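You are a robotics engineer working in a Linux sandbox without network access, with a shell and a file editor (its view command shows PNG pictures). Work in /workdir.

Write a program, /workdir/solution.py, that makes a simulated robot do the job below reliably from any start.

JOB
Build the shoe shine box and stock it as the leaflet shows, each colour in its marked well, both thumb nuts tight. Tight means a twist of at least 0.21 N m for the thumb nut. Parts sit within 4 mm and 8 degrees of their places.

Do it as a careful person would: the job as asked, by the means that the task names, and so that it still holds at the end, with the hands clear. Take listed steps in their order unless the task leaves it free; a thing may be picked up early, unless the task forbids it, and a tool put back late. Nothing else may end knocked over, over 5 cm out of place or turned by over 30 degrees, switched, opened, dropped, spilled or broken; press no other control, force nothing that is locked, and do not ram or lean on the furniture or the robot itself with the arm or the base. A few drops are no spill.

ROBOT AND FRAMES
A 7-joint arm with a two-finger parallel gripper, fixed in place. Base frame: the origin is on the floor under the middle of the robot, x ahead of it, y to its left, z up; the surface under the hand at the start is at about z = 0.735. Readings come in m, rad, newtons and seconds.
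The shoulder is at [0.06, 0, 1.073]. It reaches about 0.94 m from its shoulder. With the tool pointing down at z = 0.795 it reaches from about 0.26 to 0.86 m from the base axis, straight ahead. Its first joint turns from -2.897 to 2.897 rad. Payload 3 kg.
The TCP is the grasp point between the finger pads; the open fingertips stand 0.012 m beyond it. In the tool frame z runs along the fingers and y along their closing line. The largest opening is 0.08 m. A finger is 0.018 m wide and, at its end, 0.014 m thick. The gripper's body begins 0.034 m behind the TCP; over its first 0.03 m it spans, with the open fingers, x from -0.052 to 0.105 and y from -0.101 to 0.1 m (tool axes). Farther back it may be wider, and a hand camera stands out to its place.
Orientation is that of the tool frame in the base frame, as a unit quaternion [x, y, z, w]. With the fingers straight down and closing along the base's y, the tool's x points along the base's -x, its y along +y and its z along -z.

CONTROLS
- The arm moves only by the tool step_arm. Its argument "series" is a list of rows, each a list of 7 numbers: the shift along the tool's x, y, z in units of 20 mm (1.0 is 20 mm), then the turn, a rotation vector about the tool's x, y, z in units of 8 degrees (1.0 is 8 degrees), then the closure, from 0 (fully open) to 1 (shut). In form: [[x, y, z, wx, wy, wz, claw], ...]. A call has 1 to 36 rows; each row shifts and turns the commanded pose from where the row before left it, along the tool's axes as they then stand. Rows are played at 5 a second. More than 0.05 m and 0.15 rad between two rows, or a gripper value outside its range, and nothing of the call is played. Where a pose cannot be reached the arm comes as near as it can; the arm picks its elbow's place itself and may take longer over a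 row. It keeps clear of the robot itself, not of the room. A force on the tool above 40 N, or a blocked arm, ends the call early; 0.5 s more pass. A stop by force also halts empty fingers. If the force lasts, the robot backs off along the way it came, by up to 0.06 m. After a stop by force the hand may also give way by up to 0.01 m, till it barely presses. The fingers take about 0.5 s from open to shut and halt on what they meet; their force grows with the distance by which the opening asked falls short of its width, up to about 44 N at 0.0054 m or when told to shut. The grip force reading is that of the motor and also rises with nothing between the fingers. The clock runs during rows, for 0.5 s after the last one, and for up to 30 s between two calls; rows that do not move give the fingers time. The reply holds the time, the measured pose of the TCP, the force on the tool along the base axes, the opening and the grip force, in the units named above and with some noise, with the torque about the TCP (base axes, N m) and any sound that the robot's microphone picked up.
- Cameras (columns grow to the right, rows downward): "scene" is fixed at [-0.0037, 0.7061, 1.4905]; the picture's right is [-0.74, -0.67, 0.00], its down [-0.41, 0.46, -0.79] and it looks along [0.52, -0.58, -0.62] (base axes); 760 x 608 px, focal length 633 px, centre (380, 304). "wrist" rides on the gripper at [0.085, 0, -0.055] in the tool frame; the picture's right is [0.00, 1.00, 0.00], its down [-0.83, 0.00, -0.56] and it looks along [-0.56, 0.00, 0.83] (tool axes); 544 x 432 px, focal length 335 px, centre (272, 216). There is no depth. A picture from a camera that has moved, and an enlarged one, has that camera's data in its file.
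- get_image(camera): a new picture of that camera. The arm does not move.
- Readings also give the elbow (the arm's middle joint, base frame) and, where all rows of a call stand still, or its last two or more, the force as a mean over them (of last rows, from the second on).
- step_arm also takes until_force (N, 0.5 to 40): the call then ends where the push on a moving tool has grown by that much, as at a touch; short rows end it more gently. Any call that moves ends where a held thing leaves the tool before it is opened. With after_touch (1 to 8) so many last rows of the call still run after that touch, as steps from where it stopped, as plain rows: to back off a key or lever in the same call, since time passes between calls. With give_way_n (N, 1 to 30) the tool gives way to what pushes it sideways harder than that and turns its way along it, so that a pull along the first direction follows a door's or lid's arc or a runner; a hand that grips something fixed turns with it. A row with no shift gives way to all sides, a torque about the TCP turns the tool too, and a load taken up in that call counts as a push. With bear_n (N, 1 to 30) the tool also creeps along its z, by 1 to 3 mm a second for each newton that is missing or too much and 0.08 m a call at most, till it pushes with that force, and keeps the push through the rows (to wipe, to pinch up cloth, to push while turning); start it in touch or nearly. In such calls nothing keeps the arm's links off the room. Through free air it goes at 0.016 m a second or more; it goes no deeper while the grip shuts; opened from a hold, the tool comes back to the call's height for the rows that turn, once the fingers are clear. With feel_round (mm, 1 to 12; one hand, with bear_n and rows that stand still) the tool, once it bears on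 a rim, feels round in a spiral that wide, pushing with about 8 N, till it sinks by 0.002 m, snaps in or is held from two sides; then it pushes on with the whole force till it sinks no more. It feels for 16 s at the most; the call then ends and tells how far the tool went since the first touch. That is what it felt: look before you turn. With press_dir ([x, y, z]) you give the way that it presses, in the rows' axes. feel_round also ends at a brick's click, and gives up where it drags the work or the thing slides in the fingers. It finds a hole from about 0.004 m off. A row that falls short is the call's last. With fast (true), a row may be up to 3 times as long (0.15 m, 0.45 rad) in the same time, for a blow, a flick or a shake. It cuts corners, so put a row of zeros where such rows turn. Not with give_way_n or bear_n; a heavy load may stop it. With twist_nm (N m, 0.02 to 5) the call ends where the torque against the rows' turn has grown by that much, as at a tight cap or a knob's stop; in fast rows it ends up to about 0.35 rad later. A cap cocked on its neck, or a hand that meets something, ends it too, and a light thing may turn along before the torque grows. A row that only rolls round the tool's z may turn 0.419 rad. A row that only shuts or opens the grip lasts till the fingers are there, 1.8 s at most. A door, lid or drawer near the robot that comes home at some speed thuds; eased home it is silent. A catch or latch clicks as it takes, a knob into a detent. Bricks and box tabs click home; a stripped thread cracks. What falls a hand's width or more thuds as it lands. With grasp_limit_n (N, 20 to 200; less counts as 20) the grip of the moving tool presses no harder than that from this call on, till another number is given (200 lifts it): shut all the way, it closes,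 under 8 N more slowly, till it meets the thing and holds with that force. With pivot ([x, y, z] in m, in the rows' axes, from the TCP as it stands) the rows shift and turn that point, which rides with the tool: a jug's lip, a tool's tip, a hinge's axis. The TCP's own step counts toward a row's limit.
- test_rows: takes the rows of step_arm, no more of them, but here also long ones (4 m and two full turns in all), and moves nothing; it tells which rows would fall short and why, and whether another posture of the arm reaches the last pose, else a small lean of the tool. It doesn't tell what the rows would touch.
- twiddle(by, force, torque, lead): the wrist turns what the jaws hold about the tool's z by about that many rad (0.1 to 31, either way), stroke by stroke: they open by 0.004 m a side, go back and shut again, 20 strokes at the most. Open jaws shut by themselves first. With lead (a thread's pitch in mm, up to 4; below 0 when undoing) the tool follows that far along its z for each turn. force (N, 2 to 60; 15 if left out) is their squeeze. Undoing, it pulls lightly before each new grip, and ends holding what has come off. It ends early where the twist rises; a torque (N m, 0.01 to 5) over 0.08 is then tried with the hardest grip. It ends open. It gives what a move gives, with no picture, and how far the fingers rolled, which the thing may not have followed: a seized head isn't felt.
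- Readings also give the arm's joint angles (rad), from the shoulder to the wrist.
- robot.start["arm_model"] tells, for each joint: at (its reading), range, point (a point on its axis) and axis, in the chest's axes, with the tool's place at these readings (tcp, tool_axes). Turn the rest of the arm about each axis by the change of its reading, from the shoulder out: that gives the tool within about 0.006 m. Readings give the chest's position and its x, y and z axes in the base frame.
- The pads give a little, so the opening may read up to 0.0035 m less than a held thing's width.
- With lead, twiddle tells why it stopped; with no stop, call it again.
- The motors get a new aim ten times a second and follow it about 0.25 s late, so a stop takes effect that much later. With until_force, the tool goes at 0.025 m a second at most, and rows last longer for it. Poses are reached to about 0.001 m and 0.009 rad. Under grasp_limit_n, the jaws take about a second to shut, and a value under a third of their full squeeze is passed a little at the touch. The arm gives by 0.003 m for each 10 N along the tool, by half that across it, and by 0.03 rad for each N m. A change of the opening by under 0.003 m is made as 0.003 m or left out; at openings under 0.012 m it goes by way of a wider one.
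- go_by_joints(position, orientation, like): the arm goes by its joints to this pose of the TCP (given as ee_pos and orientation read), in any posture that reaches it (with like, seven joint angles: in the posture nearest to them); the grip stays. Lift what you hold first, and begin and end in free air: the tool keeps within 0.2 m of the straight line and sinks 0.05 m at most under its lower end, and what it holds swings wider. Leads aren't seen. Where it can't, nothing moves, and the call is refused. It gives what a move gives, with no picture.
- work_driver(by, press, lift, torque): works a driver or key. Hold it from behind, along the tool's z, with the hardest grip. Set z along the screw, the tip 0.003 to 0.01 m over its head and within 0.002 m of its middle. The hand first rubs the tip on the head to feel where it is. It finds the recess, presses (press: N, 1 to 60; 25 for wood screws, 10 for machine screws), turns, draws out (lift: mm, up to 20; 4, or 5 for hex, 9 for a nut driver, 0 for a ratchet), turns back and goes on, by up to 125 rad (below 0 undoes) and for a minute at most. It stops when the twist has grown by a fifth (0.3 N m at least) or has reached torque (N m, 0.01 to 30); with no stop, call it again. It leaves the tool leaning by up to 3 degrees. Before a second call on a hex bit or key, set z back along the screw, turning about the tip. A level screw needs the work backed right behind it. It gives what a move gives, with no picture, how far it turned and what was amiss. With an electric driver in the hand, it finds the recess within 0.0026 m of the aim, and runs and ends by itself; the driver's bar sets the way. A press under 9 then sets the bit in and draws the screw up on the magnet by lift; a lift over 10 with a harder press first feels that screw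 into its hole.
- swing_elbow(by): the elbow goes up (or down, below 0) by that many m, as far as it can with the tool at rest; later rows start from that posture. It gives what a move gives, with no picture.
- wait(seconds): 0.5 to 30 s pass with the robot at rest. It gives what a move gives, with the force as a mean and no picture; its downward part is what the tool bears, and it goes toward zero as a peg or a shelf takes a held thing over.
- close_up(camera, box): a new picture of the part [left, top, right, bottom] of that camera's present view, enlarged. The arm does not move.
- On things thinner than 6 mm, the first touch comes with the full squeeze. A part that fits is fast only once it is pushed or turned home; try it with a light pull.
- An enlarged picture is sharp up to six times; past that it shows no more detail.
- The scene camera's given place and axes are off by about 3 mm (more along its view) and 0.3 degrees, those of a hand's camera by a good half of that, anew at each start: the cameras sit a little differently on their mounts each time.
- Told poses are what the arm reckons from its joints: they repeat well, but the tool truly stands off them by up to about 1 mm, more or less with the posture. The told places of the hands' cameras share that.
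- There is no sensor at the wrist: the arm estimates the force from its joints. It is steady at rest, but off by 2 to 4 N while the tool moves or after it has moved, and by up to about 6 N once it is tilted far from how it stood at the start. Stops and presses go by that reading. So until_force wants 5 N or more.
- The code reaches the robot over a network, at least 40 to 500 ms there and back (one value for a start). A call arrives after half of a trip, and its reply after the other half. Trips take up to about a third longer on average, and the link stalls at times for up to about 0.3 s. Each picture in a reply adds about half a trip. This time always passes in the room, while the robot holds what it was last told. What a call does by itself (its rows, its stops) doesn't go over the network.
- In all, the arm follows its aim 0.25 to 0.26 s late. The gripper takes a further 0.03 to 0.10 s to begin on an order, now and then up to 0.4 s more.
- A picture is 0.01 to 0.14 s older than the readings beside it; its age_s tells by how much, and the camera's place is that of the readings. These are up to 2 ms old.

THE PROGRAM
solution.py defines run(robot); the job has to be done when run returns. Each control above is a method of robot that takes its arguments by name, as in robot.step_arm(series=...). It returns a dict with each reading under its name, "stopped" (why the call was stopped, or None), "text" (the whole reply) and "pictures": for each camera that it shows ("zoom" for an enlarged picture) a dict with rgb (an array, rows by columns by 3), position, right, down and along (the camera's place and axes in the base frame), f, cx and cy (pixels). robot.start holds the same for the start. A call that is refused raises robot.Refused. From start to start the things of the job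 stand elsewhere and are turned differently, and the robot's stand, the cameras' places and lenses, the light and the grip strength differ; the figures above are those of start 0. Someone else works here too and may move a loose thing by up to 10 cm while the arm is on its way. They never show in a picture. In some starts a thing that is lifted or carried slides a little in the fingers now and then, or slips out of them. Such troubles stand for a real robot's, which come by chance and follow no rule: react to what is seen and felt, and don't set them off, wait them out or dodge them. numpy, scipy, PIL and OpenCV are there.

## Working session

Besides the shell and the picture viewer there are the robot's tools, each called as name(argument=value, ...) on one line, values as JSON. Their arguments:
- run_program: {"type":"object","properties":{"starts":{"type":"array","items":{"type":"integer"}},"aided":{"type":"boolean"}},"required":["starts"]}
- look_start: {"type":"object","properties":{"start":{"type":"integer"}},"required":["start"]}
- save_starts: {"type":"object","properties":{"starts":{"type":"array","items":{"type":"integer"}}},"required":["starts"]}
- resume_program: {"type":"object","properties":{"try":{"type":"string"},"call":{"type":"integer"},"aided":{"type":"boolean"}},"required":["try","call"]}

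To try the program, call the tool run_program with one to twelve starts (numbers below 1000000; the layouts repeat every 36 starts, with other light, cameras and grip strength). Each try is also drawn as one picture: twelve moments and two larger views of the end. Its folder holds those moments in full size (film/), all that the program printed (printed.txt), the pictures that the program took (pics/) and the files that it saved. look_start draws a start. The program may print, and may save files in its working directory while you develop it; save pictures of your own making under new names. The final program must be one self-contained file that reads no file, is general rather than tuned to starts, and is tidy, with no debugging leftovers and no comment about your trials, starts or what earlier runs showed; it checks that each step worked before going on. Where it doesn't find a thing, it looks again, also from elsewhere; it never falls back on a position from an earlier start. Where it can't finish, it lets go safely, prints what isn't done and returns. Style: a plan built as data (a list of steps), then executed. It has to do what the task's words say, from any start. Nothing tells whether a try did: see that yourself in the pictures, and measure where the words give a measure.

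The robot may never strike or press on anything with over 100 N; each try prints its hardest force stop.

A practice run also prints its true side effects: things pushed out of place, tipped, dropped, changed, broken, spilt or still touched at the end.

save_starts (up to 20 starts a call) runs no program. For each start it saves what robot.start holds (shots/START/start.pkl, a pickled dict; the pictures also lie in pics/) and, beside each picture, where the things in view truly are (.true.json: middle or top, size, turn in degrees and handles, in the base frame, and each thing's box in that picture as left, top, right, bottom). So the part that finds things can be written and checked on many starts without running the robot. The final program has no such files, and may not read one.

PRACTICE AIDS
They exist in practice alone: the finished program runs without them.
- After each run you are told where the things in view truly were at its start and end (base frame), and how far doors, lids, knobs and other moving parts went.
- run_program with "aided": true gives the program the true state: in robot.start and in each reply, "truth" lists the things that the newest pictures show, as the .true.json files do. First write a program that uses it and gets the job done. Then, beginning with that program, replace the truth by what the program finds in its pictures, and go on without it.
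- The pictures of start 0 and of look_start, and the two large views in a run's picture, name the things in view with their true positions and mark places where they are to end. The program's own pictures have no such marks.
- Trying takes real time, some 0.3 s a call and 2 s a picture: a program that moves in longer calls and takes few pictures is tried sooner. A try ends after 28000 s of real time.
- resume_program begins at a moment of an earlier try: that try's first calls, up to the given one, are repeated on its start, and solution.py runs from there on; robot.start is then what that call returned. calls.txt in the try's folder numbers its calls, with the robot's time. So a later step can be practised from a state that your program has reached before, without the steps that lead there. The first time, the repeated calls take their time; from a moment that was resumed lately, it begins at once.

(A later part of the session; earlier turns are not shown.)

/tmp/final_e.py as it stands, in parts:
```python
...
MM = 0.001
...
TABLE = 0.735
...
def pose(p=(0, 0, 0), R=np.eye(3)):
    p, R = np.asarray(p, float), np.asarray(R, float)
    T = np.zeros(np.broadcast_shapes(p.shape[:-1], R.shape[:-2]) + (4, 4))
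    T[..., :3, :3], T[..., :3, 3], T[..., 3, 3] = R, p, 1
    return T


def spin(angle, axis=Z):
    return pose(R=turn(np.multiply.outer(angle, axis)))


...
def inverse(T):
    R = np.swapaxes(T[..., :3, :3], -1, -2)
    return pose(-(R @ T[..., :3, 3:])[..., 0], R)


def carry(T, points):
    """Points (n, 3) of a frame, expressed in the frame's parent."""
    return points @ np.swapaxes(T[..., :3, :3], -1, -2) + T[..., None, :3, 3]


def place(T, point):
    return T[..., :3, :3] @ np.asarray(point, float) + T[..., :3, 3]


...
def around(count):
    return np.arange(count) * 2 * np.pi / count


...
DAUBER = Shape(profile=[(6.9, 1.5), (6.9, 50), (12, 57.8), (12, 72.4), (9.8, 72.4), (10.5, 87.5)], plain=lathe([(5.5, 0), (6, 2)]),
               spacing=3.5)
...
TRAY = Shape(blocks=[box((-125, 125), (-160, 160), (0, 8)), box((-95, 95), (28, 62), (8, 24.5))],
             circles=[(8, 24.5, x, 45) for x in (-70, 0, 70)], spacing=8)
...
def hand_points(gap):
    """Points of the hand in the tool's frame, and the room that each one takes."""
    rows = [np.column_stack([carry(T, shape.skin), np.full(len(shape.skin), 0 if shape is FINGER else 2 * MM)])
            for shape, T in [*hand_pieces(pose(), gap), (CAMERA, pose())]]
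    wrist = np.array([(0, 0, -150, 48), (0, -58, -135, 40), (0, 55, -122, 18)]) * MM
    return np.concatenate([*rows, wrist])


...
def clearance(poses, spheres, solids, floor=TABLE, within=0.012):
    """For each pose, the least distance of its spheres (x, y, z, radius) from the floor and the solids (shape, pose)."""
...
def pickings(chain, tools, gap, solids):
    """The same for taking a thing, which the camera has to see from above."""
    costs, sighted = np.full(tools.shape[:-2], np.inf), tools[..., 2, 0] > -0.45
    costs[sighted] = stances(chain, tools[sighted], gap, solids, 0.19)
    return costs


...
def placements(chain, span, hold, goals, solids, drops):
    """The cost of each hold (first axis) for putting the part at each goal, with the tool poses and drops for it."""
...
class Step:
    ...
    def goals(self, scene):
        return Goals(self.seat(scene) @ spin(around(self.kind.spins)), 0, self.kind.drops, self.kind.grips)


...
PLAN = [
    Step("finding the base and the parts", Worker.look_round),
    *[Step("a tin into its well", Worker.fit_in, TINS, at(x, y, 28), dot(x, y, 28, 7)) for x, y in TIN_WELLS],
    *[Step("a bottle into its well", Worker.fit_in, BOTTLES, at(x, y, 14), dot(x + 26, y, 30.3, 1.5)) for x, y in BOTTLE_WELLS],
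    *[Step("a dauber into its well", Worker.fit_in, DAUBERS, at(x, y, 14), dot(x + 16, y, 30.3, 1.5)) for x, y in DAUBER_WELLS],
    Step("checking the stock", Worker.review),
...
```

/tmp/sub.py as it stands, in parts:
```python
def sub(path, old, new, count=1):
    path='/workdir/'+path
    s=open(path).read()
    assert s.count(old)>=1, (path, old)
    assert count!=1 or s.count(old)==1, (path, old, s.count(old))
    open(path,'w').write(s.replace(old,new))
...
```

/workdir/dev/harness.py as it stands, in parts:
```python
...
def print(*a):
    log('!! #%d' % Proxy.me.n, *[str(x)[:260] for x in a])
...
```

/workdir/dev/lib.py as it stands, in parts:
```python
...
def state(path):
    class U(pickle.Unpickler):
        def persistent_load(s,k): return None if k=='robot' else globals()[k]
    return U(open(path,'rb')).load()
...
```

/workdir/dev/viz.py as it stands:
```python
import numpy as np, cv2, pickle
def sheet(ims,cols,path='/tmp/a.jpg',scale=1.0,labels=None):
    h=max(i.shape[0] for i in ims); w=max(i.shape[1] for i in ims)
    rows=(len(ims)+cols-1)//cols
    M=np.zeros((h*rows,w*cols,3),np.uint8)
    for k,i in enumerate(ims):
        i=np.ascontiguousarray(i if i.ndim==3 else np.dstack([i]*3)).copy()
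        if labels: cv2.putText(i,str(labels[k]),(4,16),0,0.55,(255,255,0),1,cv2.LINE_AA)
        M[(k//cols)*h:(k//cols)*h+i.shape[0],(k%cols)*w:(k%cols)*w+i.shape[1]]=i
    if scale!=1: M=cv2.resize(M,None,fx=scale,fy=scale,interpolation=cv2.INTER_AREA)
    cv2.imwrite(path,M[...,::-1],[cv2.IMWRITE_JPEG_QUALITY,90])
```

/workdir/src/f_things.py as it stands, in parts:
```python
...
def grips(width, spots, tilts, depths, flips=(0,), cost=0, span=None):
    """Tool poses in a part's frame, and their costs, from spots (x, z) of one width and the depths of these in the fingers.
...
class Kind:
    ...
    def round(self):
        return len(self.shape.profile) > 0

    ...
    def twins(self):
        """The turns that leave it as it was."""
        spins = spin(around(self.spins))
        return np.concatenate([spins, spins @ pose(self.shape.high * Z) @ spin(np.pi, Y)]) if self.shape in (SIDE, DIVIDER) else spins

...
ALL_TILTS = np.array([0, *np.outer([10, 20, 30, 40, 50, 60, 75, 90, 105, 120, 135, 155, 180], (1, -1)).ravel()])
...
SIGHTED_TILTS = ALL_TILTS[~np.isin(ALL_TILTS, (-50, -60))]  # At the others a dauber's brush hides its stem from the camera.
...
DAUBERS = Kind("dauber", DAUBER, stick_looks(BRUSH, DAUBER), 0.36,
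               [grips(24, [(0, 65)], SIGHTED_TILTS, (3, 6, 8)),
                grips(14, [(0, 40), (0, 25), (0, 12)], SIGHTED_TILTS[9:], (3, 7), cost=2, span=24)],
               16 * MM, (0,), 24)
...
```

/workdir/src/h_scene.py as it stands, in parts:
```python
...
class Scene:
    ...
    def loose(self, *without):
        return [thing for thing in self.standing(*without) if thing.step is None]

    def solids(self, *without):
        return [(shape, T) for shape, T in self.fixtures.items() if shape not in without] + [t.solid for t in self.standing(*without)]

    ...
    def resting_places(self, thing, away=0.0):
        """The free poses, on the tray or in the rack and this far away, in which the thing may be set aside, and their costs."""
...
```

```bash
cd /workdir && cat > /tmp/g10.py <<'E'
import sys; sys.path.insert(0,'/workdir/dev')
from lib import *
w=state('/workdir/runs/078_start236/s0271.pkl'); s=w.scene; ch=s.arm.chain
step=PLAN[6]; d=next(t for t in s.things if t.kind is DAUBERS); d.pose=pose(np.array([.81,-.08,TABLE]))
P,C=s.resting_places(d); sol=s.solids(d)
up=np.array([U for U in P if U[2,2]>.99]); ups=(up[:,None]@spin(around(8))).reshape(-1,4,4)
print([(str(t),place(inverse(s.fixtures[TRAY]),t.centre).round(2)) for t in s.loose(d) if t.kind.round])
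print([place(inverse(s.fixtures[TRAY]),U[:3,3]).round(3) for U in up])
for tilt in (30,40,50,60,-40,-60):
  for depth in (3,8):
    H=grips(24,[(0,65)],np.array([tilt]),(depth,)).holds
    row=[]
    for U in P[1:9]:
        tools=U@DAUBERS.twins@H[0]; k=np.abs(tools[:,2,1])+ (tools[:,2,2]>0); T=tools[k.argmin()]
        row.append('%4.1f/%3.1f'%(clearance(T,hand_points(.031),sol)/MM,pickings(ch,tools,.031,sol).min()))
    a=placements(ch,.024,H,ups,sol,(0,))[0]; b=placements(ch,.024,H,step.goals(s).poses,sol,(0,))[0]
    print(tilt,depth,'self %.1f'%(clearance(H,hand_points(.031),[(DAUBER,pose())],-1)[0]/MM),' '.join(row),'| up %.1f n%d well %.1f n%d'%(a.min(),np.isfinite(a).sum(),b.min(),np.isfinite(b).sum()))
E
timeout 100 python3 /tmp/g10.py
```

```text
[('blue bottle', array([-0.12, -0.  ,  0.05])), ('brown dauber', array([ 0.06, -0.12,  0.05])), ('cream dauber', array([-0.06,  0.08,  0.05])), ('yellow thumb nut', array([-0.09, -0.13,  0.02])), ('yellow thumb nut', array([0.12, 0.06, 0.02]))]
[array([ 0.03 , -0.025,  0.008]), array([-0.03 , -0.075,  0.008]), array([0.03 , 0.125, 0.008])]
30 3 self 2.4 -5.5/inf -7.8/inf -7.4/inf -41.6/inf -35.5/inf -6.8/inf -17.9/inf -17.4/inf | up 0.7 n16 well 0.9 n10
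30 8 self 2.4 -4.5/inf -9.9/inf -6.7/inf -37.7/inf -35.0/inf -5.8/inf -15.4/inf -14.9/inf | up 0.7 n19 well 0.9 n11
40 3 self 2.6 -1.3/inf -10.1/inf -3.6/inf -25.4/inf -29.5/inf -5.2/inf -10.6/inf -14.9/inf | up 1.2 n10 well 1.5 n7
40 8 self 2.5  0.1/inf -9.3/inf -4.0/inf -22.2/inf -26.3/inf -7.2/inf -7.6/inf -11.3/inf | up 1.3 n10 well 1.4 n10
50 3 self 2.6 -7.4/inf -3.0/inf -6.8/inf -6.5/inf -10.8/inf -5.5/inf -6.9/inf -10.4/inf | up 2.5 n4 well 2.3 n2
50 8 self 2.7 -5.0/inf  0.8/inf -8.0/inf -7.2/inf -7.0/inf -7.5/inf -7.6/inf -6.5/inf | up 2.6 n4 well 2.2 n5
60 3 self 2.5 -9.1/inf -0.3/inf -3.2/inf -0.3/inf -5.3/inf -4.3/inf -4.7/inf -6.7/inf | up inf n0 well inf n0
60 8 self 2.8 -9.1/inf  4.0/1.2 -2.0/inf  4.0/0.8 -9.3/inf -2.7/inf -6.5/inf -7.7/inf | up inf n0 well inf n0
-40 3 self 2.6 -31.3/inf -31.3/inf -31.3/inf -31.3/inf -31.3/inf -31.3/inf -31.3/inf -31.3/inf | up 0.2 n13 well 0.3 n11
-40 8 self 2.5 -28.1/inf -28.1/inf -28.1/inf -28.1/inf -28.1/inf -28.1/inf -28.1/inf -28.1/inf | up 0.2 n13 well 0.2 n11
-60 3 self 2.5 -8.8/inf -7.5/inf -2.9/inf -7.8/inf -6.8/inf -6.9/inf -5.9/inf -8.0/inf | up 0.6 n1 well 0.8 n5
-60 8 self 2.8 -9.2/inf -3.3/inf -2.0/inf -4.1/inf -9.3/inf -6.2/inf -6.6/inf -8.7/inf | up 0.6 n1 well 0.7 n5
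```

```bash
cd /workdir; ls src; cat src/*.py > /tmp/cur.py; diff /tmp/final_e.py /tmp/cur.py; wc -l src/*
```

```text
a_head.py
b_shapes.py
c_arm.py
d_sight.py
e_search.py
f_things.py
g_plan.py
h_scene.py
i_work.py
y_job.py
z_run.py
954a955
> SIGHTED_TILTS = ALL_TILTS[~np.isin(ALL_TILTS, (-50, -60))]  # At the others a dauber's brush hides its stem from the camera.
963c964,965
<                [grips(24, [(0, 65)], ALL_TILTS, (3, 6, 8)), grips(14, [(0, 40), (0, 25), (0, 12)], ALL_TILTS[9:], (3, 7), cost=2, span=24)],
---
>                [grips(24, [(0, 65)], SIGHTED_TILTS, (3, 6, 8)),
>                 grips(14, [(0, 40), (0, 25), (0, 12)], SIGHTED_TILTS[9:], (3, 7), cost=2, span=24)],
1550a1553,1554
>         if thing.kind.round:  # It may roll, and the tray's front is near the table's edge.
>             costs += 20 * np.maximum(-carry(inverse(self.fixtures[TRAY]), spots)[:, 1] - 0.05, 0)
   127 src/a_head.py
   170 src/b_shapes.py
   144 src/c_arm.py
   159 src/d_sight.py
   218 src/e_search.py
   263 src/f_things.py
   410 src/g_plan.py
   388 src/h_scene.py
   465 src/i_work.py
    45 src/y_job.py
     5 src/z_run.py
  2394 total
```

```bash
cd /workdir; cat src/f_things.py; cat src/i_work.py
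```

```text
# ---------------------------------------------------------------------------------------------- the things

# A look is one way in which a thing may stand or lie: the piece of it that shows, the attitudes to start from,
# how freely these vary about its three axes, and the paint that shows if it isn't the thing's own.
Look = namedtuple("Look", "shape attitudes sway paint", defaults=[None])


def tipped(degrees, count):
    return np.concatenate([turn(np.outer(around(count), Z)) @ turn(angle * DEG * X) for angle in degrees])


def disc_looks(top, shape, underside):
    return [Look(top, tipped([0], 1), (0, 0, 0)), Look(top, tipped([18], 8), (0.5, 0.5, 0)), Look(top, tipped([45, 70], 12), (1, 1, 0)),
            Look(top, tipped([90], 24), (0, 1, 0)), Look(shape, tipped([90], 24), (0, 1, 0), underside),
            Look(shape, tipped([180], 1), (0, 0, 0), underside), Look(shape, tipped([110, 135, 160], 12), (1, 1, 0), underside)]


def stick_looks(top, shape):
    return [Look(top, tipped([0], 1), (0, 0, 0)), Look(shape, tipped([65, 80, 90], 24), (1, 1, 0)),
            Look(shape, tipped([20, 45, 115, 145, 180], 12), (1, 1, 0))]


def panel_looks(shape):
    return [Look(shape, tipped([0], 48), (0, 0, 1))]


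Grips = namedtuple("Grips", "width span holds costs")


def grips(width, spots, tilts, depths, flips=(0,), cost=0, span=None):
    """Tool poses in a part's frame, and their costs, from spots (x, z) of one width and the depths of these in the fingers.

    The span is the widest place that the fingers pass on their way there.
    """
    spot, tilt, depth, flip = grid(range(len(spots)), tilts, depths, flips)
    x, z = np.array(spots)[spot].T
    poses = flat(x * MM, 0, flip * np.pi, z * MM) @ pose(R=tool_axes(0 * tilt, tilt * DEG)) @ pose(np.outer(-depth * MM, Z))
    costs = np.minimum((tilt / 30) ** 2, 1.5 + np.abs(tilt) / 30) + (x / 45) ** 2 + (depth - min(depths)) / 2.5 + spot / 20
    return Grips(width * MM, (span or width) * MM, poses, cost + costs)


def edge_grips(xs):
    """Grips across the width of a long panel that lies on either face; the farther the fingertips sink past its middle, the better."""
    x, tilt, sink, face, flip = grid(xs, np.array([0, 15, -15, 25, -25, 33, -33, 40, -40]) * DEG, (7, 2.6, 0), (1, -1), (0, 1))
    frames = flat(x * MM, 0, 0 * x, 26 * MM) @ spin(face * np.pi / 2, X) @ spin(flip * np.pi)
    heights = (12 * np.cos(tilt) + 9 * np.abs(np.sin(tilt)) - sink) * MM
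    return Grips(52 * MM, 52 * MM, frames @ pose(np.outer(heights, Z), tool_axes(0 * tilt, tilt)), 4.5 - sink / 3.5 + (x / 70) ** 2)


def rim(spots):
    """Frames at spots (x, z, tilt) on a panel's rim and at their mirror images, with x along the rim and z into the panel."""
    x, z, tilt = np.array(spots).T
    frames = flat(x * MM, 0, 0 * x, z * MM) @ pose(R=tool_axes(0 * x, tilt * DEG))
    return np.concatenate([frames, spin(np.pi) @ frames])


END_RIM = rim([(0, 125, 0), (19, 125, 0), (-49, 90.5, 61), (-41, 105, 61), (-57, 76, 61), (-68.5, 45, 90),
               (0, 0, 180), (18, 0, 180), (36, 0, 180)])
ODD_FEET = {SIDE: rim([(-139, 26, 90)]), DIVIDER: rim([(-70, 26, 90)]), END: rim([(0, 125, 0), (-52.5, 84.5, 61)])}


def rim_grips(frames):
    """Grips on a panel's faces from all round its rim."""
    holds = frames[:, None, None] @ pose(8 * MM * Z) @ spin(np.array([0, 15, -15, 30, -30]) * DEG, Y)[:, None] @ spin(around(2))
    return Grips(8 * MM, 8 * MM, holds.reshape(-1, 4, 4), np.full(len(frames) * 10, 4))


@dataclass(eq=False)
class Kind:
    """A kind of part. A fit of it counts from the quality sure on.

    Its seat takes it from entry above its place on; it may be let go as much as a drop too high.
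    The spare grips serve only to lay it better. If it is round, it comes to lie on its side when let go at one of the lying tilts.
    """
    name: str
    shape: Shape
    looks: list
    sure: float
    grips: list
    entry: float
    drops: tuple = (0,)
    spins: int = 1
    spare_grips: tuple = ()
    lying: tuple = (90,)

    @property
    def panel(self):
        return self.shape in (SIDE, DIVIDER, END)

    @property
    def plate(self):
        """The painted part of a panel."""
        return SIDE_PLATE if self.shape is SIDE else self.shape

    @property
    def round(self):
        return len(self.shape.profile) > 0

    @property
    def twins(self):
        """The turns that leave it as it was."""
        spins = spin(around(self.spins))
        return np.concatenate([spins, spins @ pose(self.shape.high * Z) @ spin(np.pi, Y)]) if self.shape in (SIDE, DIVIDER) else spins

    def upright(self, T):
        """Of the poses that are the same as T, one that stands on its foot as far as any does."""
        same = T @ self.twins
        return same[np.round(same[:, 2, 2], 3).argmax()]

    def lookalikes(self, T):
        """The pose, and the turned one that has nearly the same outline."""
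        middle = pose(self.shape.middle)
        turned = {SIDE: spin(np.pi), REST: spin(np.pi), **dict.fromkeys((TIN, NUT), middle @ spin(np.pi, X) @ inverse(middle))}
        return [T, T @ turned[self.shape]] if self.shape in turned else [T]

    def neighbours(self, T):
        """The poses that a fit at T may have been taken for."""
        ways, middle = level(around(6)), pose(self.shape.middle)
        poses = list(shifted(T, np.concatenate([9 * ways, np.outer((-14, -7, 0, 7, 14), Z)]) * MM))
        if self.panel:
            foot = pose(np.append(place(T, self.shape.middle)[:2], carry(T, self.shape.corners)[:, 2].min()))
            poses += list(foot @ spin(np.array([3, -3, 6, -6, 9, -9]) * DEG, unit(np.cross(Z, T[:3, 1]))) @ inverse(foot) @ T)
            shifts = np.concatenate([np.outer(np.arange(-32, 33, 8), X), np.outer((-7, 7), Y)])
        else:
            poses += list(T @ middle @ pose(R=turn(15 * DEG * ways)) @ inverse(middle))
            shifts = np.outer((-5, 0, 5), Z)
        return poses + [V for U in self.lookalikes(T) for V in U @ pose(shifts * MM)]

    def leeway(self, millimetres, degrees):
        return [millimetres] * 3 + [degrees, degrees, 0 if self.round else degrees]


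ALL_TILTS = np.array([0, *np.outer([10, 20, 30, 40, 50, 60, 75, 90, 105, 120, 135, 155, 180], (1, -1)).ravel()])
SOME_TILTS = ALL_TILTS[:7]
SIGHTED_TILTS = ALL_TILTS[~np.isin(ALL_TILTS, (-50, -60))]  # At the others a dauber's brush hides its stem from the camera.
OVERTURNING_TILTS = np.array([*np.outer([127, 135, 145, 160], (1, -1)).ravel(), 180])

TINS = Kind("tin", TIN, disc_looks(LID, TIN, "steel"), 0.55, [grips(44, [(0, 14), (0, 10.5)], ALL_TILTS, (5, 8, 10))],
            7.7 * MM, (0, 3 * MM), 24, [grips(44, [(0, 6)], OVERTURNING_TILTS, (6, 9))], (90, 105))
BOTTLES = Kind("bottle", BOTTLE, stick_looks(BOTTLE, BOTTLE), 0.42,
               [grips(21, [(0, 83)], ALL_TILTS, (3, 7)), grips(30, [(0, 50), (0, 35), (0, 18)], ALL_TILTS[7:], (2, 7), cost=0.5)],
               16 * MM, (0,), 24)
DAUBERS = Kind("dauber", DAUBER, stick_looks(BRUSH, DAUBER), 0.36,
               [grips(24, [(0, 65)], SIGHTED_TILTS, (3, 6, 8)),
                grips(14, [(0, 40), (0, 25), (0, 12)], SIGHTED_TILTS[9:], (3, 7), cost=2, span=24)],
               16 * MM, (0,), 24)
NUTS = Kind("thumb nut", NUT, disc_looks(NUT, NUT, None), 0.52, [grips(29, [(0, 10.5)], ALL_TILTS, (5, 7, 9))],
            8 * MM, (0,), 24, [grips(29, [(0, 7), (0, 5)], OVERTURNING_TILTS, (7, 9))], (90, 105))
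SIDES = Kind("side panel", SIDE, panel_looks(SIDE), 0.5,
             [grips(8, [(x, z) for z in (36, 43) for x in (24, -24, 34, -34, 46, -46)], SOME_TILTS, (3, 6), (0, 1))],
             54 * MM, (0, 4 * MM), 1,
             (edge_grips((0, 35, -35, 70, -70, 100, -100)),
              grips(8, [(x, 36) for x in (75, -75, 118, -118)], ALL_TILTS[:11], (4,), (0, 1), cost=-1)))
DIVIDERS = Kind("divider", DIVIDER, panel_looks(DIVIDER), 0.5,
                [grips(8, [(x, z) for z in (40, 46) for x in (0, 21, -21)], SOME_TILTS, (3, 7))],
                52 * MM, (0, 4 * MM, 8 * MM, 12 * MM), 2,
                (edge_grips((0, 25, -25, 50, -50)), grips(8, [(50, 36), (-50, 36)], ALL_TILTS[:11], (4,), cost=1)))
ENDS = Kind("end panel", END, panel_looks(END), 0.5,
            [grips(8, [(x, z) for z in (110, 117) for x in (0, 18, -18, 24, -24)], SOME_TILTS, (3, 6))],
            54 * MM, (0, 4 * MM), 2, (rim_grips(END_RIM[:len(END_RIM) // 2]),))
RESTS = Kind("foot rest", REST, [Look(SOLE, tipped([0], 72), (0.5, 0.3, 1)), Look(SOLE, tipped([-60, -30, 30, 60], 36), (3, 1, 1))], 0.48,
             [grips(54, [(x, 6) for x in (0, 20, -20, 45, -45)], SOME_TILTS, (6, 8), (0, 1))], 28 * MM)


@dataclass(eq=False)
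class Thing:
    """One part. Once lost it has no pose and is sought near where it was; once in its seat it has the step that put it there.

    If it has been in the hand's way, it keeps off that way (poses, spheres) when it is set aside.
    """
    kind: Kind
    paint: str
    pose: np.ndarray = None
    near: np.ndarray = None
    step: object = None
    guesses: list = field(default_factory=list)
    misses: list = field(default_factory=list)
    doubts: tuple = ()
    rests: tuple = ()
    keep_off: tuple = ()

    @property
    def solid(self):
        return self.kind.shape, self.pose

    @property
    def centre(self):
        return place(self.pose, self.kind.shape.middle)

    def __str__(self):
        return f"{self.paint} {self.kind.name}"


Find = namedtuple("Find", "merit kind paint pose")


def overlap(shape, T, others):
    """The share of the shape's core that lies inside any of the others (shape, pose)."""
    points = carry(T, shape.skin[::3] - 3.5 * MM * shape.normals[::3])
    return max([np.mean(other.distance(carry(inverse(U), points)) < 0) for other, U in others], default=0)


def in_rack(shape, rack):
    """The poses in which the rack holds a part of this shape."""
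    spots = [(x * MM, y * MM, -10 * MM) for panel, x, y, _ in SLOTS if panel is shape] + [(0, 0, 0)] * (shape is REST)
    return (rack @ pose(np.reshape(spots, (-1, 1, 3))) @ spin(around(2))).reshape(-1, 4, 4)


def on_end_in_rack(shape, rack):
    """The poses in which one pair of the rack's jaws holds a panel on an edge that isn't its foot."""
    spots = np.array([(x + side * out, y, -10) for _, x, y, out in SLOTS for side in (1, -1)]) * MM
    jaws = rack @ pose(spots[:, None, None]) @ spin(around(2))[:, None]
    return (jaws @ inverse(ODD_FEET[shape])).reshape(-1, 4, 4) if shape in ODD_FEET else []


def candidates(survey, thing, known, hints):
    """Rough poses for the thing in the survey, each with its likeness and its look. Till it is lost, two looks will do."""
    kind, spots = thing.kind, {}
    for look in kind.looks[:2 if thing.near is None else None]:
        paint = look.paint or thing.paint
        if paint not in spots:
            spots[paint] = survey.spots(kind.shape, paint, 40)
            for shape, T in known:
                points = carry(inverse(T), spots[paint])
                if shape is LEAFLET:
                    spots[paint] = spots[paint][~np.all([shape.hides(place(inverse(T), v.eye), points, 3 * MM) for v in survey.views], 0)]
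                elif shape is not BASE:
                    spots[paint] = spots[paint][shape.distance(points) > MM]
        if len(spots[paint]):
            yield from zip(*survey.by_paint(look, paint, spots[paint][:14], 3 + (kind is SIDES), hints), itertools.repeat(look))
            if kind.panel:
                yield from zip(*survey.by_cover(kind.plate, paint, spots[paint][:8], 3, known), itertools.repeat(look))


def finds(survey, thing, known, hints):
    """What may be this thing in the survey, apart from the known things (shape, pose).

    Places where it was missed, and those far from where it was lost, count less.
    """
    kind = thing.kind
    for T, likeness, look in candidates(survey, thing, known, hints):
        if likeness > 0.2 and overlap(kind.shape, T, known) < 0.55:
            leeway = kind.leeway(4, 1 if abs(T[2, 2]) > 0.9999 else 6)
            best = max((fit(kind.shape, U, survey.views, leeway, reaches=(4, 3, 2)) for U in kind.lookalikes(T)), key=lambda f: f.quality)
            centre = place(best.pose, kind.shape.middle)
            doubt = 0.2 * min(sum(np.linalg.norm(miss - centre) < 0.03 for miss in thing.misses), 2)
            doubt += 0 if thing.near is None else np.clip(np.linalg.norm((centre - thing.near)[:2]) - 0.15, 0, 0.3)
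            share = survey.share(look.shape, best.pose, look.paint or thing.paint)
            yield Find(likeness + best.quality + 0.5 * share - doubt, kind, thing.paint, best.pose)


def identify(survey, wanted, known, hints):
    """Gives poses to those of the wanted things that the survey shows, the most evident first. Hints gives likely poses for a kind."""
    taken, sorts = [], {(thing.kind, thing.paint): thing for thing in wanted}.values()
    found = [find for thing in sorts for find in finds(survey, thing, known, hints(thing.kind))]
    for merit, kind, paint, T in sorted(found, key=lambda f: -f.merit):
        thing = next((t for t in wanted if t.pose is None and (t.kind, t.paint) == (kind, paint)), None)
        evident = thing and merit > 0.9 - 0.05 * min(len(thing.misses), 4)
        if evident and overlap(kind.shape, T, known) < 0.55 and overlap(kind.shape, T, taken) < 0.05:
            thing.pose = T
            taken.append((kind.shape, T))


# ---------------------------------------------------------------------------------------------- handling

ATTEMPTS = 12
PITCH = 1.25 * MM
THREAD = 7.7 * MM
TWIST = 0.5
NUT_FLATS = 25 * MM, 27.9 * MM


class Worker:
    """Takes things, puts them in their seats and checks that they are there."""

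    def __init__(self, scene):
        self.scene, self.arm = scene, scene.arm
        self.done, self.jams, self.troubled = set(), 0, False

    # Taking

    def approach(self, tool, spheres):
        """Goes to where the hand can come down to the tool pose in a straight line."""
        way = Z if self.scene.held else way_up(tool)
        q, room = self.arm.chain.postures(tool[None])
        q, reached = self.arm.chain.solve(shifted(tool, rise(tool, spheres, 0.15 + 0.09 * tool[2, 2]) / way[2] * way)[None], q)
        if room[0] < 0 or not reached[0]:
            raise Trouble("the place is out of reach")
        self.scene.travel(q[0])
        self.arm.pause()

    def take(self, thing, move, views):
        """Grips the thing, checking on the way down that it is still there, and lifts it a little."""
        scene, arm, kind = self.scene, self.arm, thing.kind
        thing.pose = move.tool @ inverse(move.hold)
        arm.grip(move.gap)
        self.approach(move.tool, hand_points(move.gap))
        for height in (0.035, 0):
            views = [*views, scene.confirm(thing)]
            thing.pose = scene.refit(thing, views, 1.5, 0.3 if kind.round else 1).pose
            tool = pose((thing.pose @ move.hold)[:3, 3], (move.tool if kind.round else thing.pose @ move.hold)[:3, :3])
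            if height:
< truncated lines 305-425 >
...rops = placements(arm.chain, scene.grips.span, hold[None], goals.poses, scene.solids(), goals.drops)
            best = best_placement(goals.costs + costs[0], tools[0], scene.grips.span, scene.solids())
            if best is None:
                return None
            scene.held.guesses.append(goals.poses[best])
            scene.rise()
            self.approach(goals.poses[best] @ hold, scene.spheres())
            scene.refit_load([scene.picture()])
            distance, angle = gap_between(hold, inverse(scene.in_hand))
            if distance < 4 * MM and angle < 3 * DEG:
                break
        return best, drops[0, best]

    def set_down(self, goals=None):
        """Sets the held thing down at one of the goals, or else in any resting place."""
        scene, arm, thing = self.scene, self.arm, self.scene.held
        choice = goals and self.hover(goals)
        if not choice:
            goals = scene.resting_goals(thing)
            choice = self.hover(goals)
        if not choice:
            raise Trouble(f"the {thing} can't be set down as it is held")
        goal = goals.poses[choice[0]]
        thing.rests += (goal,)
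        scene.check(arm.move(shifted(goal @ inverse(scene.in_hand), (0.012 if thing.kind.round else 0.018) * Z), rest=2))
        if thing.kind.round:
            arm.move(shifted(arm.aim, -0.014 * Z), stride=MM, rest=1, until_force=6)
            scene.check()
        elif abs(goal[2, 0]) > 0.9:
            self.peck(goal[:3, 1])
        else:
            self.lower(goal, 0.015, 0)
        self.release()

    def peck(self, sideways):
        """Tries spots side by side till the end of the held panel finds the gap between the rack's jaws, and lowers it in."""
        arm, above = self.arm, self.arm.aim
        for start in shifted(above, np.outer(np.array([0, 1, -1, 2, -2, 3, -3, 4, -4]) * 1.4 * MM, sideways)):
            self.scene.check(arm.move(shifted(start, 2 * MM * Z), rest=1))
            if not arm.move(shifted(start, -0.011 * Z), stride=MM, rest=1, until_force=6):
                arm.move(shifted(start, -0.018 * Z), stride=1.5 * MM, rest=1, until_force=6)
                return self.scene.check()
            self.scene.check(arm.move(shifted(start, 2 * MM * Z)))
        raise Trouble(f"the {self.scene.held} does not go into the rack")

    def release(self):
        scene, arm = self.scene, self.arm
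        thing, scene.held = scene.held, None
        thing.pose, thing.guesses = scene.load, []
        arm.grip(max(scene.grips.span, arm.gap) + 2 * SLACK, rows=2)
        scene.check(arm.move(shifted(arm.aim, (0.115 + 0.09 * arm.aim[2, 2]) * way_up(arm.aim)), stride=0.006))
        scene.rise()

    def settle(self, goal, ends):
        """Brings the ends (points of the tool's frame) to where the goal has them, sideways to a fraction of a millimetre.

        The joints stick and then slip, so the tool is jogged off and back till it comes to rest well enough.
        """
        arm, offsets = self.arm, []
        self.scene.check(arm.move(goal, stride=0.004, rest=1))
        for tries in range(12):
            misses = (carry(arm.tool, ends) - carry(goal, ends)) @ goal[:3, 1]
            if np.abs(misses).max() < (0.2 + 0.025 * tries) * MM:
                break
            offsets.append(step_between(arm.aim, arm.tool))
            aim = nudged(goal, -np.sum(offsets, 0) / (len(offsets) + 1))
            miss = step_between(goal, arm.tool)
            jog = np.array([0, 1.5 * MM, 0, 0, 0, 0.012]) * np.sign(miss) * (np.abs(miss) > (1, 0.1 * MM, 1, 1, 1, 0.0012))
            self.scene.check(arm.follow([nudged(aim, jog)] * 3 + [aim] * 2))

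    def measure(self):
        """Measures the base and the held thing in one picture; returns whether enough of the base showed."""
        views = [self.scene.picture()]
        self.scene.refit_load(views, margin=0.11)
        return self.scene.refit_base(views)

    def height(self, seat):
        """How high the held thing's foot is over the seat."""
        return self.scene.load[2, 3] - seat[2, 3]

    def put(self, step):
        """Brings the held thing over its seat, aligns it by eye and lowers it in."""
        scene, arm, kind = self.scene, self.arm, step.kind
        choice = self.hover(step.goals(scene))
        if choice is None:
            self.set_down()
            raise Trouble("it could not be put in as it was held")
        which, drop = choice

        def over(height):
            return shifted(step.goals(scene).poses[which], height * Z) @ inverse(scene.in_hand)

        if not self.measure():
            above, middle = arm.aim, pose(place(scene.load, kind.shape.middle))
            scene.check(arm.move(middle @ spin(np.copysign(1.2, arm.q[6])) @ inverse(middle) @ above, rest=2))
            self.measure()
            scene.check(arm.move(above))
        scene.check(arm.move(over(kind.entry + 0.012), rest=3))
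        self.measure()
        if kind.round:
            scene.check(arm.move(over(kind.entry + 3 * MM), stride=0.004, rest=1))
        else:
            self.settle(over(kind.entry + 3 * MM), carry(scene.in_hand, np.outer((-1, 1), kind.shape.high[0] * X)))
        self.lower(step.seat(scene), kind.entry, drop)

    def stir(self, depth, radius):
        """Sinks slowly by depth while going round in widening circles, so that an edge that has caught slips into its seat."""
        rows = np.arange(1, 29)
        radii = radius * np.interp(rows, (0, 3, 18, 25, 28), (0, 0.25, 1, 1, 0))
        offsets = radii[:, None] * level(rows * np.pi / 3) - np.outer(np.interp(rows, (0, 6, 28), (0, 0.6, 1)) * depth, Z)
        self.arm.follow(shifted(self.arm.aim, offsets), until_force=25)
        self.scene.check()

    def lower(self, seat, entry, drop):
        """Lowers the held thing from over the entry of its seat till it is home, or within the drop of that."""
        scene, arm = self.scene, self.arm

        def down_to(height, stride, force):
            stopped = arm.move(shifted(arm.aim, (height - self.height(seat)) * Z), stride=stride, rest=1, until_force=force)
            scene.check()
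            return stopped

        kind = scene.held.kind
        if kind.round:
            down_to(entry - 5 * MM, MM, 7)
        for radius in np.array([3, 4, 4] if kind.panel else [1.4, 2, 2.6]) * MM:
            if self.height(seat) > entry - 3.5 * MM:
                self.stir(np.clip(self.height(seat) - entry, 0, 3 * MM) + (7 if kind.panel else 4) * MM, radius)
            stopped = down_to(drop + 5 * MM, 3 * MM, 10) if self.height(seat) > drop + 7 * MM else None
            stopped = stopped or down_to(drop - 0.5 * MM, 1.5 * MM, 8)
            if self.height(seat) < min(drop + (entry / 2 if kind.round else 4 * MM), entry - 2.5 * MM):
                return
            self.stir(2 * MM, radius if kind.panel else 1.4 * MM)
        self.jams += 1
        raise Trouble(f"the {scene.held} stops {self.height(seat) / MM:.0f} mm over its seat")

    def sits(self, thing, step, views):
        """Whether the views show the thing in its seat. If they are several, the seat stands unless a pose near it fits better."""
        scene, kind, seat = self.scene, thing.kind, step.seat(self.scene)

        def within(T, distance, tilt):
            off = np.linalg.norm(place(T, kind.shape.middle) - place(seat, kind.shape.middle))
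            square = kind.round or np.cos(kind.spins * heading((inverse(seat) @ T)[:3, 0])) > np.cos(kind.spins * 3 * DEG)
            return off < distance and angle_between(T[:3, 2], Z) < tilt and square

        found = scene.locate(thing, views)
        seated = pose(seat[:3, 3], tip_onto(found.pose[:3, 2], Z) @ found.pose[:3, :3])
        if len(views) > 1 and within(found.pose, 14 * MM, 15 * DEG):
            again = fit(kind.shape, seated, views, kind.leeway(1, 0.5), scene.blockers(thing), (2, 1.5))
            found = again if again.weight > found.weight - 0.03 else found
        if found.quality > kind.sure and within(found.pose, 3.2 * MM, 6 * DEG):
            thing.pose, thing.step = seated, step
        return thing.step is step

    # Screwing

    def straddle(self, nut, axes):
        """Measures the nut on its stud from just above it, and lowers the open fingers round it."""
        scene, arm = self.scene, self.arm
        arm.grip(NUTS.grips[0].width + 4 * SLACK)
        scene.check(arm.move(pose(place(nut.pose, 0.028 * Z), axes), rest=2))
        views = [scene.picture()]
        scene.refit_base(views)
        found = fit(NUT, nut.pose, views, [0.5, 0.5, 3, 0, 0, 0], reaches=(4, 2.5, 1.5, 1))
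        if found.quality < NUTS.sure - 0.08:
            scene.lose(nut, nut.centre)
            raise Trouble("the nut is not on its stud")
        nut.pose = found.pose
        scene.check(arm.move(pose(place(nut.pose, 0.018 * Z), axes), stride=0.003, rest=1, until_force=9))

    def withstands(self):
        """Turns the nut on with the hardest grip; returns whether it stays behind, so that its corners force the fingers apart.

        That takes a twist of about half a newton metre.
        """
        arm = self.arm
        arm.grip(0, rows=3)
        least = arm.gap
        for _ in range(22):
            self.scene.check(arm.follow([arm.aim @ spin(0.06)]))
            least = min(least, arm.gap)
            if NUT_FLATS[0] < least < NUT_FLATS[1] and arm.gap > least + 0.45 * MM:
                return True
        return False

    # The actions of the plan

    def look_round(self, step):
        self.scene.explore(PLAN)

    def fit_in(self, step):
        scene = self.scene
        things = [t for t in scene.things if (t.kind, t.paint, t.step) == (step.kind, scene.marks.get(step, t.paint), None)]
        if scene.held and (scene.held not in things or self.jams > 1):
            self.set_down()
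        if scene.held is None:
            for lost in [t for t in scene.things if t.pose is None and t.near is not None]:
                scene.inspect(lost)
            if self.troubled:
                scene.refit_base(scene.tour(REVIEW_SIGHTS, 0.3))
            seat = step.seat(scene)[:3, 3]
            efforts = [np.inf if t.pose is None else np.linalg.norm(t.centre - seat) + (t.pose[2, 2] < 0.98) for t in things]
            self.fetch(things[np.argmin(efforts)], step)
        thing = scene.held
        if thing is None:
            return
        self.put(step)
        self.release()
        self.arm.pause()
        views = [scene.picture()]
        scene.refit_base(views)
        if not (self.sits(thing, step, views) or self.sits(thing, step, scene.inspect(thing))):
            raise Trouble(f"the {thing} does not sit right")

    def tighten(self, step):
        """Runs the nut down, centring the hand on it every two turns, till it is seen on the foot rest and withstands a hard twist."""
        scene, arm = self.scene, self.arm
        nut = min((t for t in scene.things if t.kind is NUTS and t.step), key=lambda t: np.linalg.norm(t.centre - step.seat(scene)[:3, 3]))
        tools = nut.pose @ pose(0.019 * Z, tool_axes(around(12)))
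        arm.grip(NUTS.grips[0].width + 4 * SLACK)
        costs = stances(arm.chain, tools, arm.gap, scene.solids(nut), 0.06)
        costs += stances(arm.chain, tools @ spin(1.3), arm.gap, scene.solids(nut), 0.06)
        self.approach(tools[costs.argmin()], hand_points(arm.gap))
        axes, stopped = tip_onto(arm.aim[:3, 2], -Z) @ arm.aim[:3, :3], None
        for _ in range(14):
            self.straddle(nut, axes)
            slack = nut.pose[2, 3] - step.seat(scene)[2, 3]
            stiff = (stopped or slack < MM) and self.withstands()
            if stiff and slack < 2.2 * MM:
                arm.grip(NUTS.grips[0].width + 4 * SLACK, rows=2)
                return scene.rise()
            by = -3.0 if stiff else float(np.clip(2 * np.pi * slack / PITCH + 2, 3, 12.5))
            stopped = arm.call("twiddle", by=by, force=40 if stiff else 15, torque=TWIST, lead=np.sign(by) * PITCH / MM)
            arm.aim = arm.tool
            nut.pose = shifted(nut.pose, -np.clip(arm.reply["fingers rolled"] / (2 * np.pi) * PITCH, -MM, max(slack, 0)) * Z)
        raise Trouble("the nut does not come tight")

    def review(self, step):
        """Looks whether all that has been put in still sits; what doesn't is sought, and its step is to be done again."""
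        scene = self.scene
        views = scene.tour(REVIEW_SIGHTS, 0.3)
        scene.refit_base(views)
        for thing in [t for t in scene.things if t.step]:
            found = scene.refit(thing, views, 1, 1.5)
            if found.count > 60 and found.quality < thing.kind.sure - 0.08:
                its_step, thing.step = thing.step, None
                self.sits(thing, its_step, scene.inspect(thing))

    def withdraw(self, step):
        self.scene.rise()
        self.scene.gaze(place(self.scene.base, 0.08 * Z), 0, 35, 0.45)

    # Carrying out

    def back_off(self):
        """Frees the hand after trouble; a thing that it holds stays in it."""
        if self.scene.held is None:
            self.arm.grip(min(self.arm.gap + 0.014, OPEN), rows=2)
        self.scene.rise()
        if self.scene.held is None:
            self.arm.grip(0.06)
        self.arm.pause()

    def let_go(self):
        """Sets down what is held, in its resting place or else straight below, and takes the hand clear."""
        def lower_and_release():
            self.arm.move(shifted(self.arm.aim, (TABLE - self.arm.aim[2, 3]) * Z), stride=0.005, until_force=6)
            self.release()

        for action in (self.back_off, self.set_down, lower_and_release):
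            try:
                if self.scene.held or action == self.back_off:
                    action()
            except Exception as trouble:
                print(f"letting go: {trouble}")

    def undone(self, plan):
        """A step that has put a thing in its seat counts only while that thing is there."""
        seated = [thing.step for thing in self.scene.things]
        return [step for step in plan if step not in (seated if step.action is Worker.fit_in else self.done)]

    def attempt(self, step):
        """Whatever goes wrong in a step, the hand is freed and the step is left to be tried again."""
        try:
            if self.troubled:
                self.back_off()
            step.action(self, step)
            self.done.add(step)
            self.troubled = False
        except Exception as trouble:
            print(f"{step.name}: {trouble}")
            self.troubled = True

    def carry_out(self, plan):
        """Always goes on with the first step that isn't done."""
        tries = Counter()
        while (left := self.undone(plan)) and tries[left[0]] < ATTEMPTS:
            tries[left[0]] += 1
            self.attempt(left[0])
        if left:
            self.let_go()
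            print("Not done: " + "; ".join(step.name for step in left))
        else:
            print("The box is built and stocked, and both nuts are tight.")
```

```bash
cd /workdir; python3 - <<'E'
import sys; sys.path.insert(0,'/tmp')
from sub import *
sub('src/f_things.py', "SIGHTED_TILTS = ALL_TILTS[~np.isin(ALL_TILTS, (-50, -60))]  # At the others a dauber's brush hides its stem from the camera.\n", "")
sub('src/f_things.py', """[grips(24, [(0, 65)], SIGHTED_TILTS, (3, 6, 8)),
                grips(14, [(0, 40), (0, 25), (0, 12)], SIGHTED_TILTS[9:], (3, 7), cost=2, span=24)],""", """[grips(24, [(0, 65)], ALL_TILTS, (3, 6, 8)), grips(14, [(0, 40), (0, 25), (0, 12)], ALL_TILTS[9:], (3, 7), cost=2, span=24)],""")
sub('src/h_scene.py', """        if thing.kind.round:  # It may roll, and the tray's front is near the table's edge.
            costs += 20 * np.maximum(-carry(inverse(self.fixtures[TRAY]), spots)[:, 1] - 0.05, 0)
""", "")
E
cat src/*.py > solution.py; diff solution.py /tmp/final_e.py && echo same
```

```text
same
```

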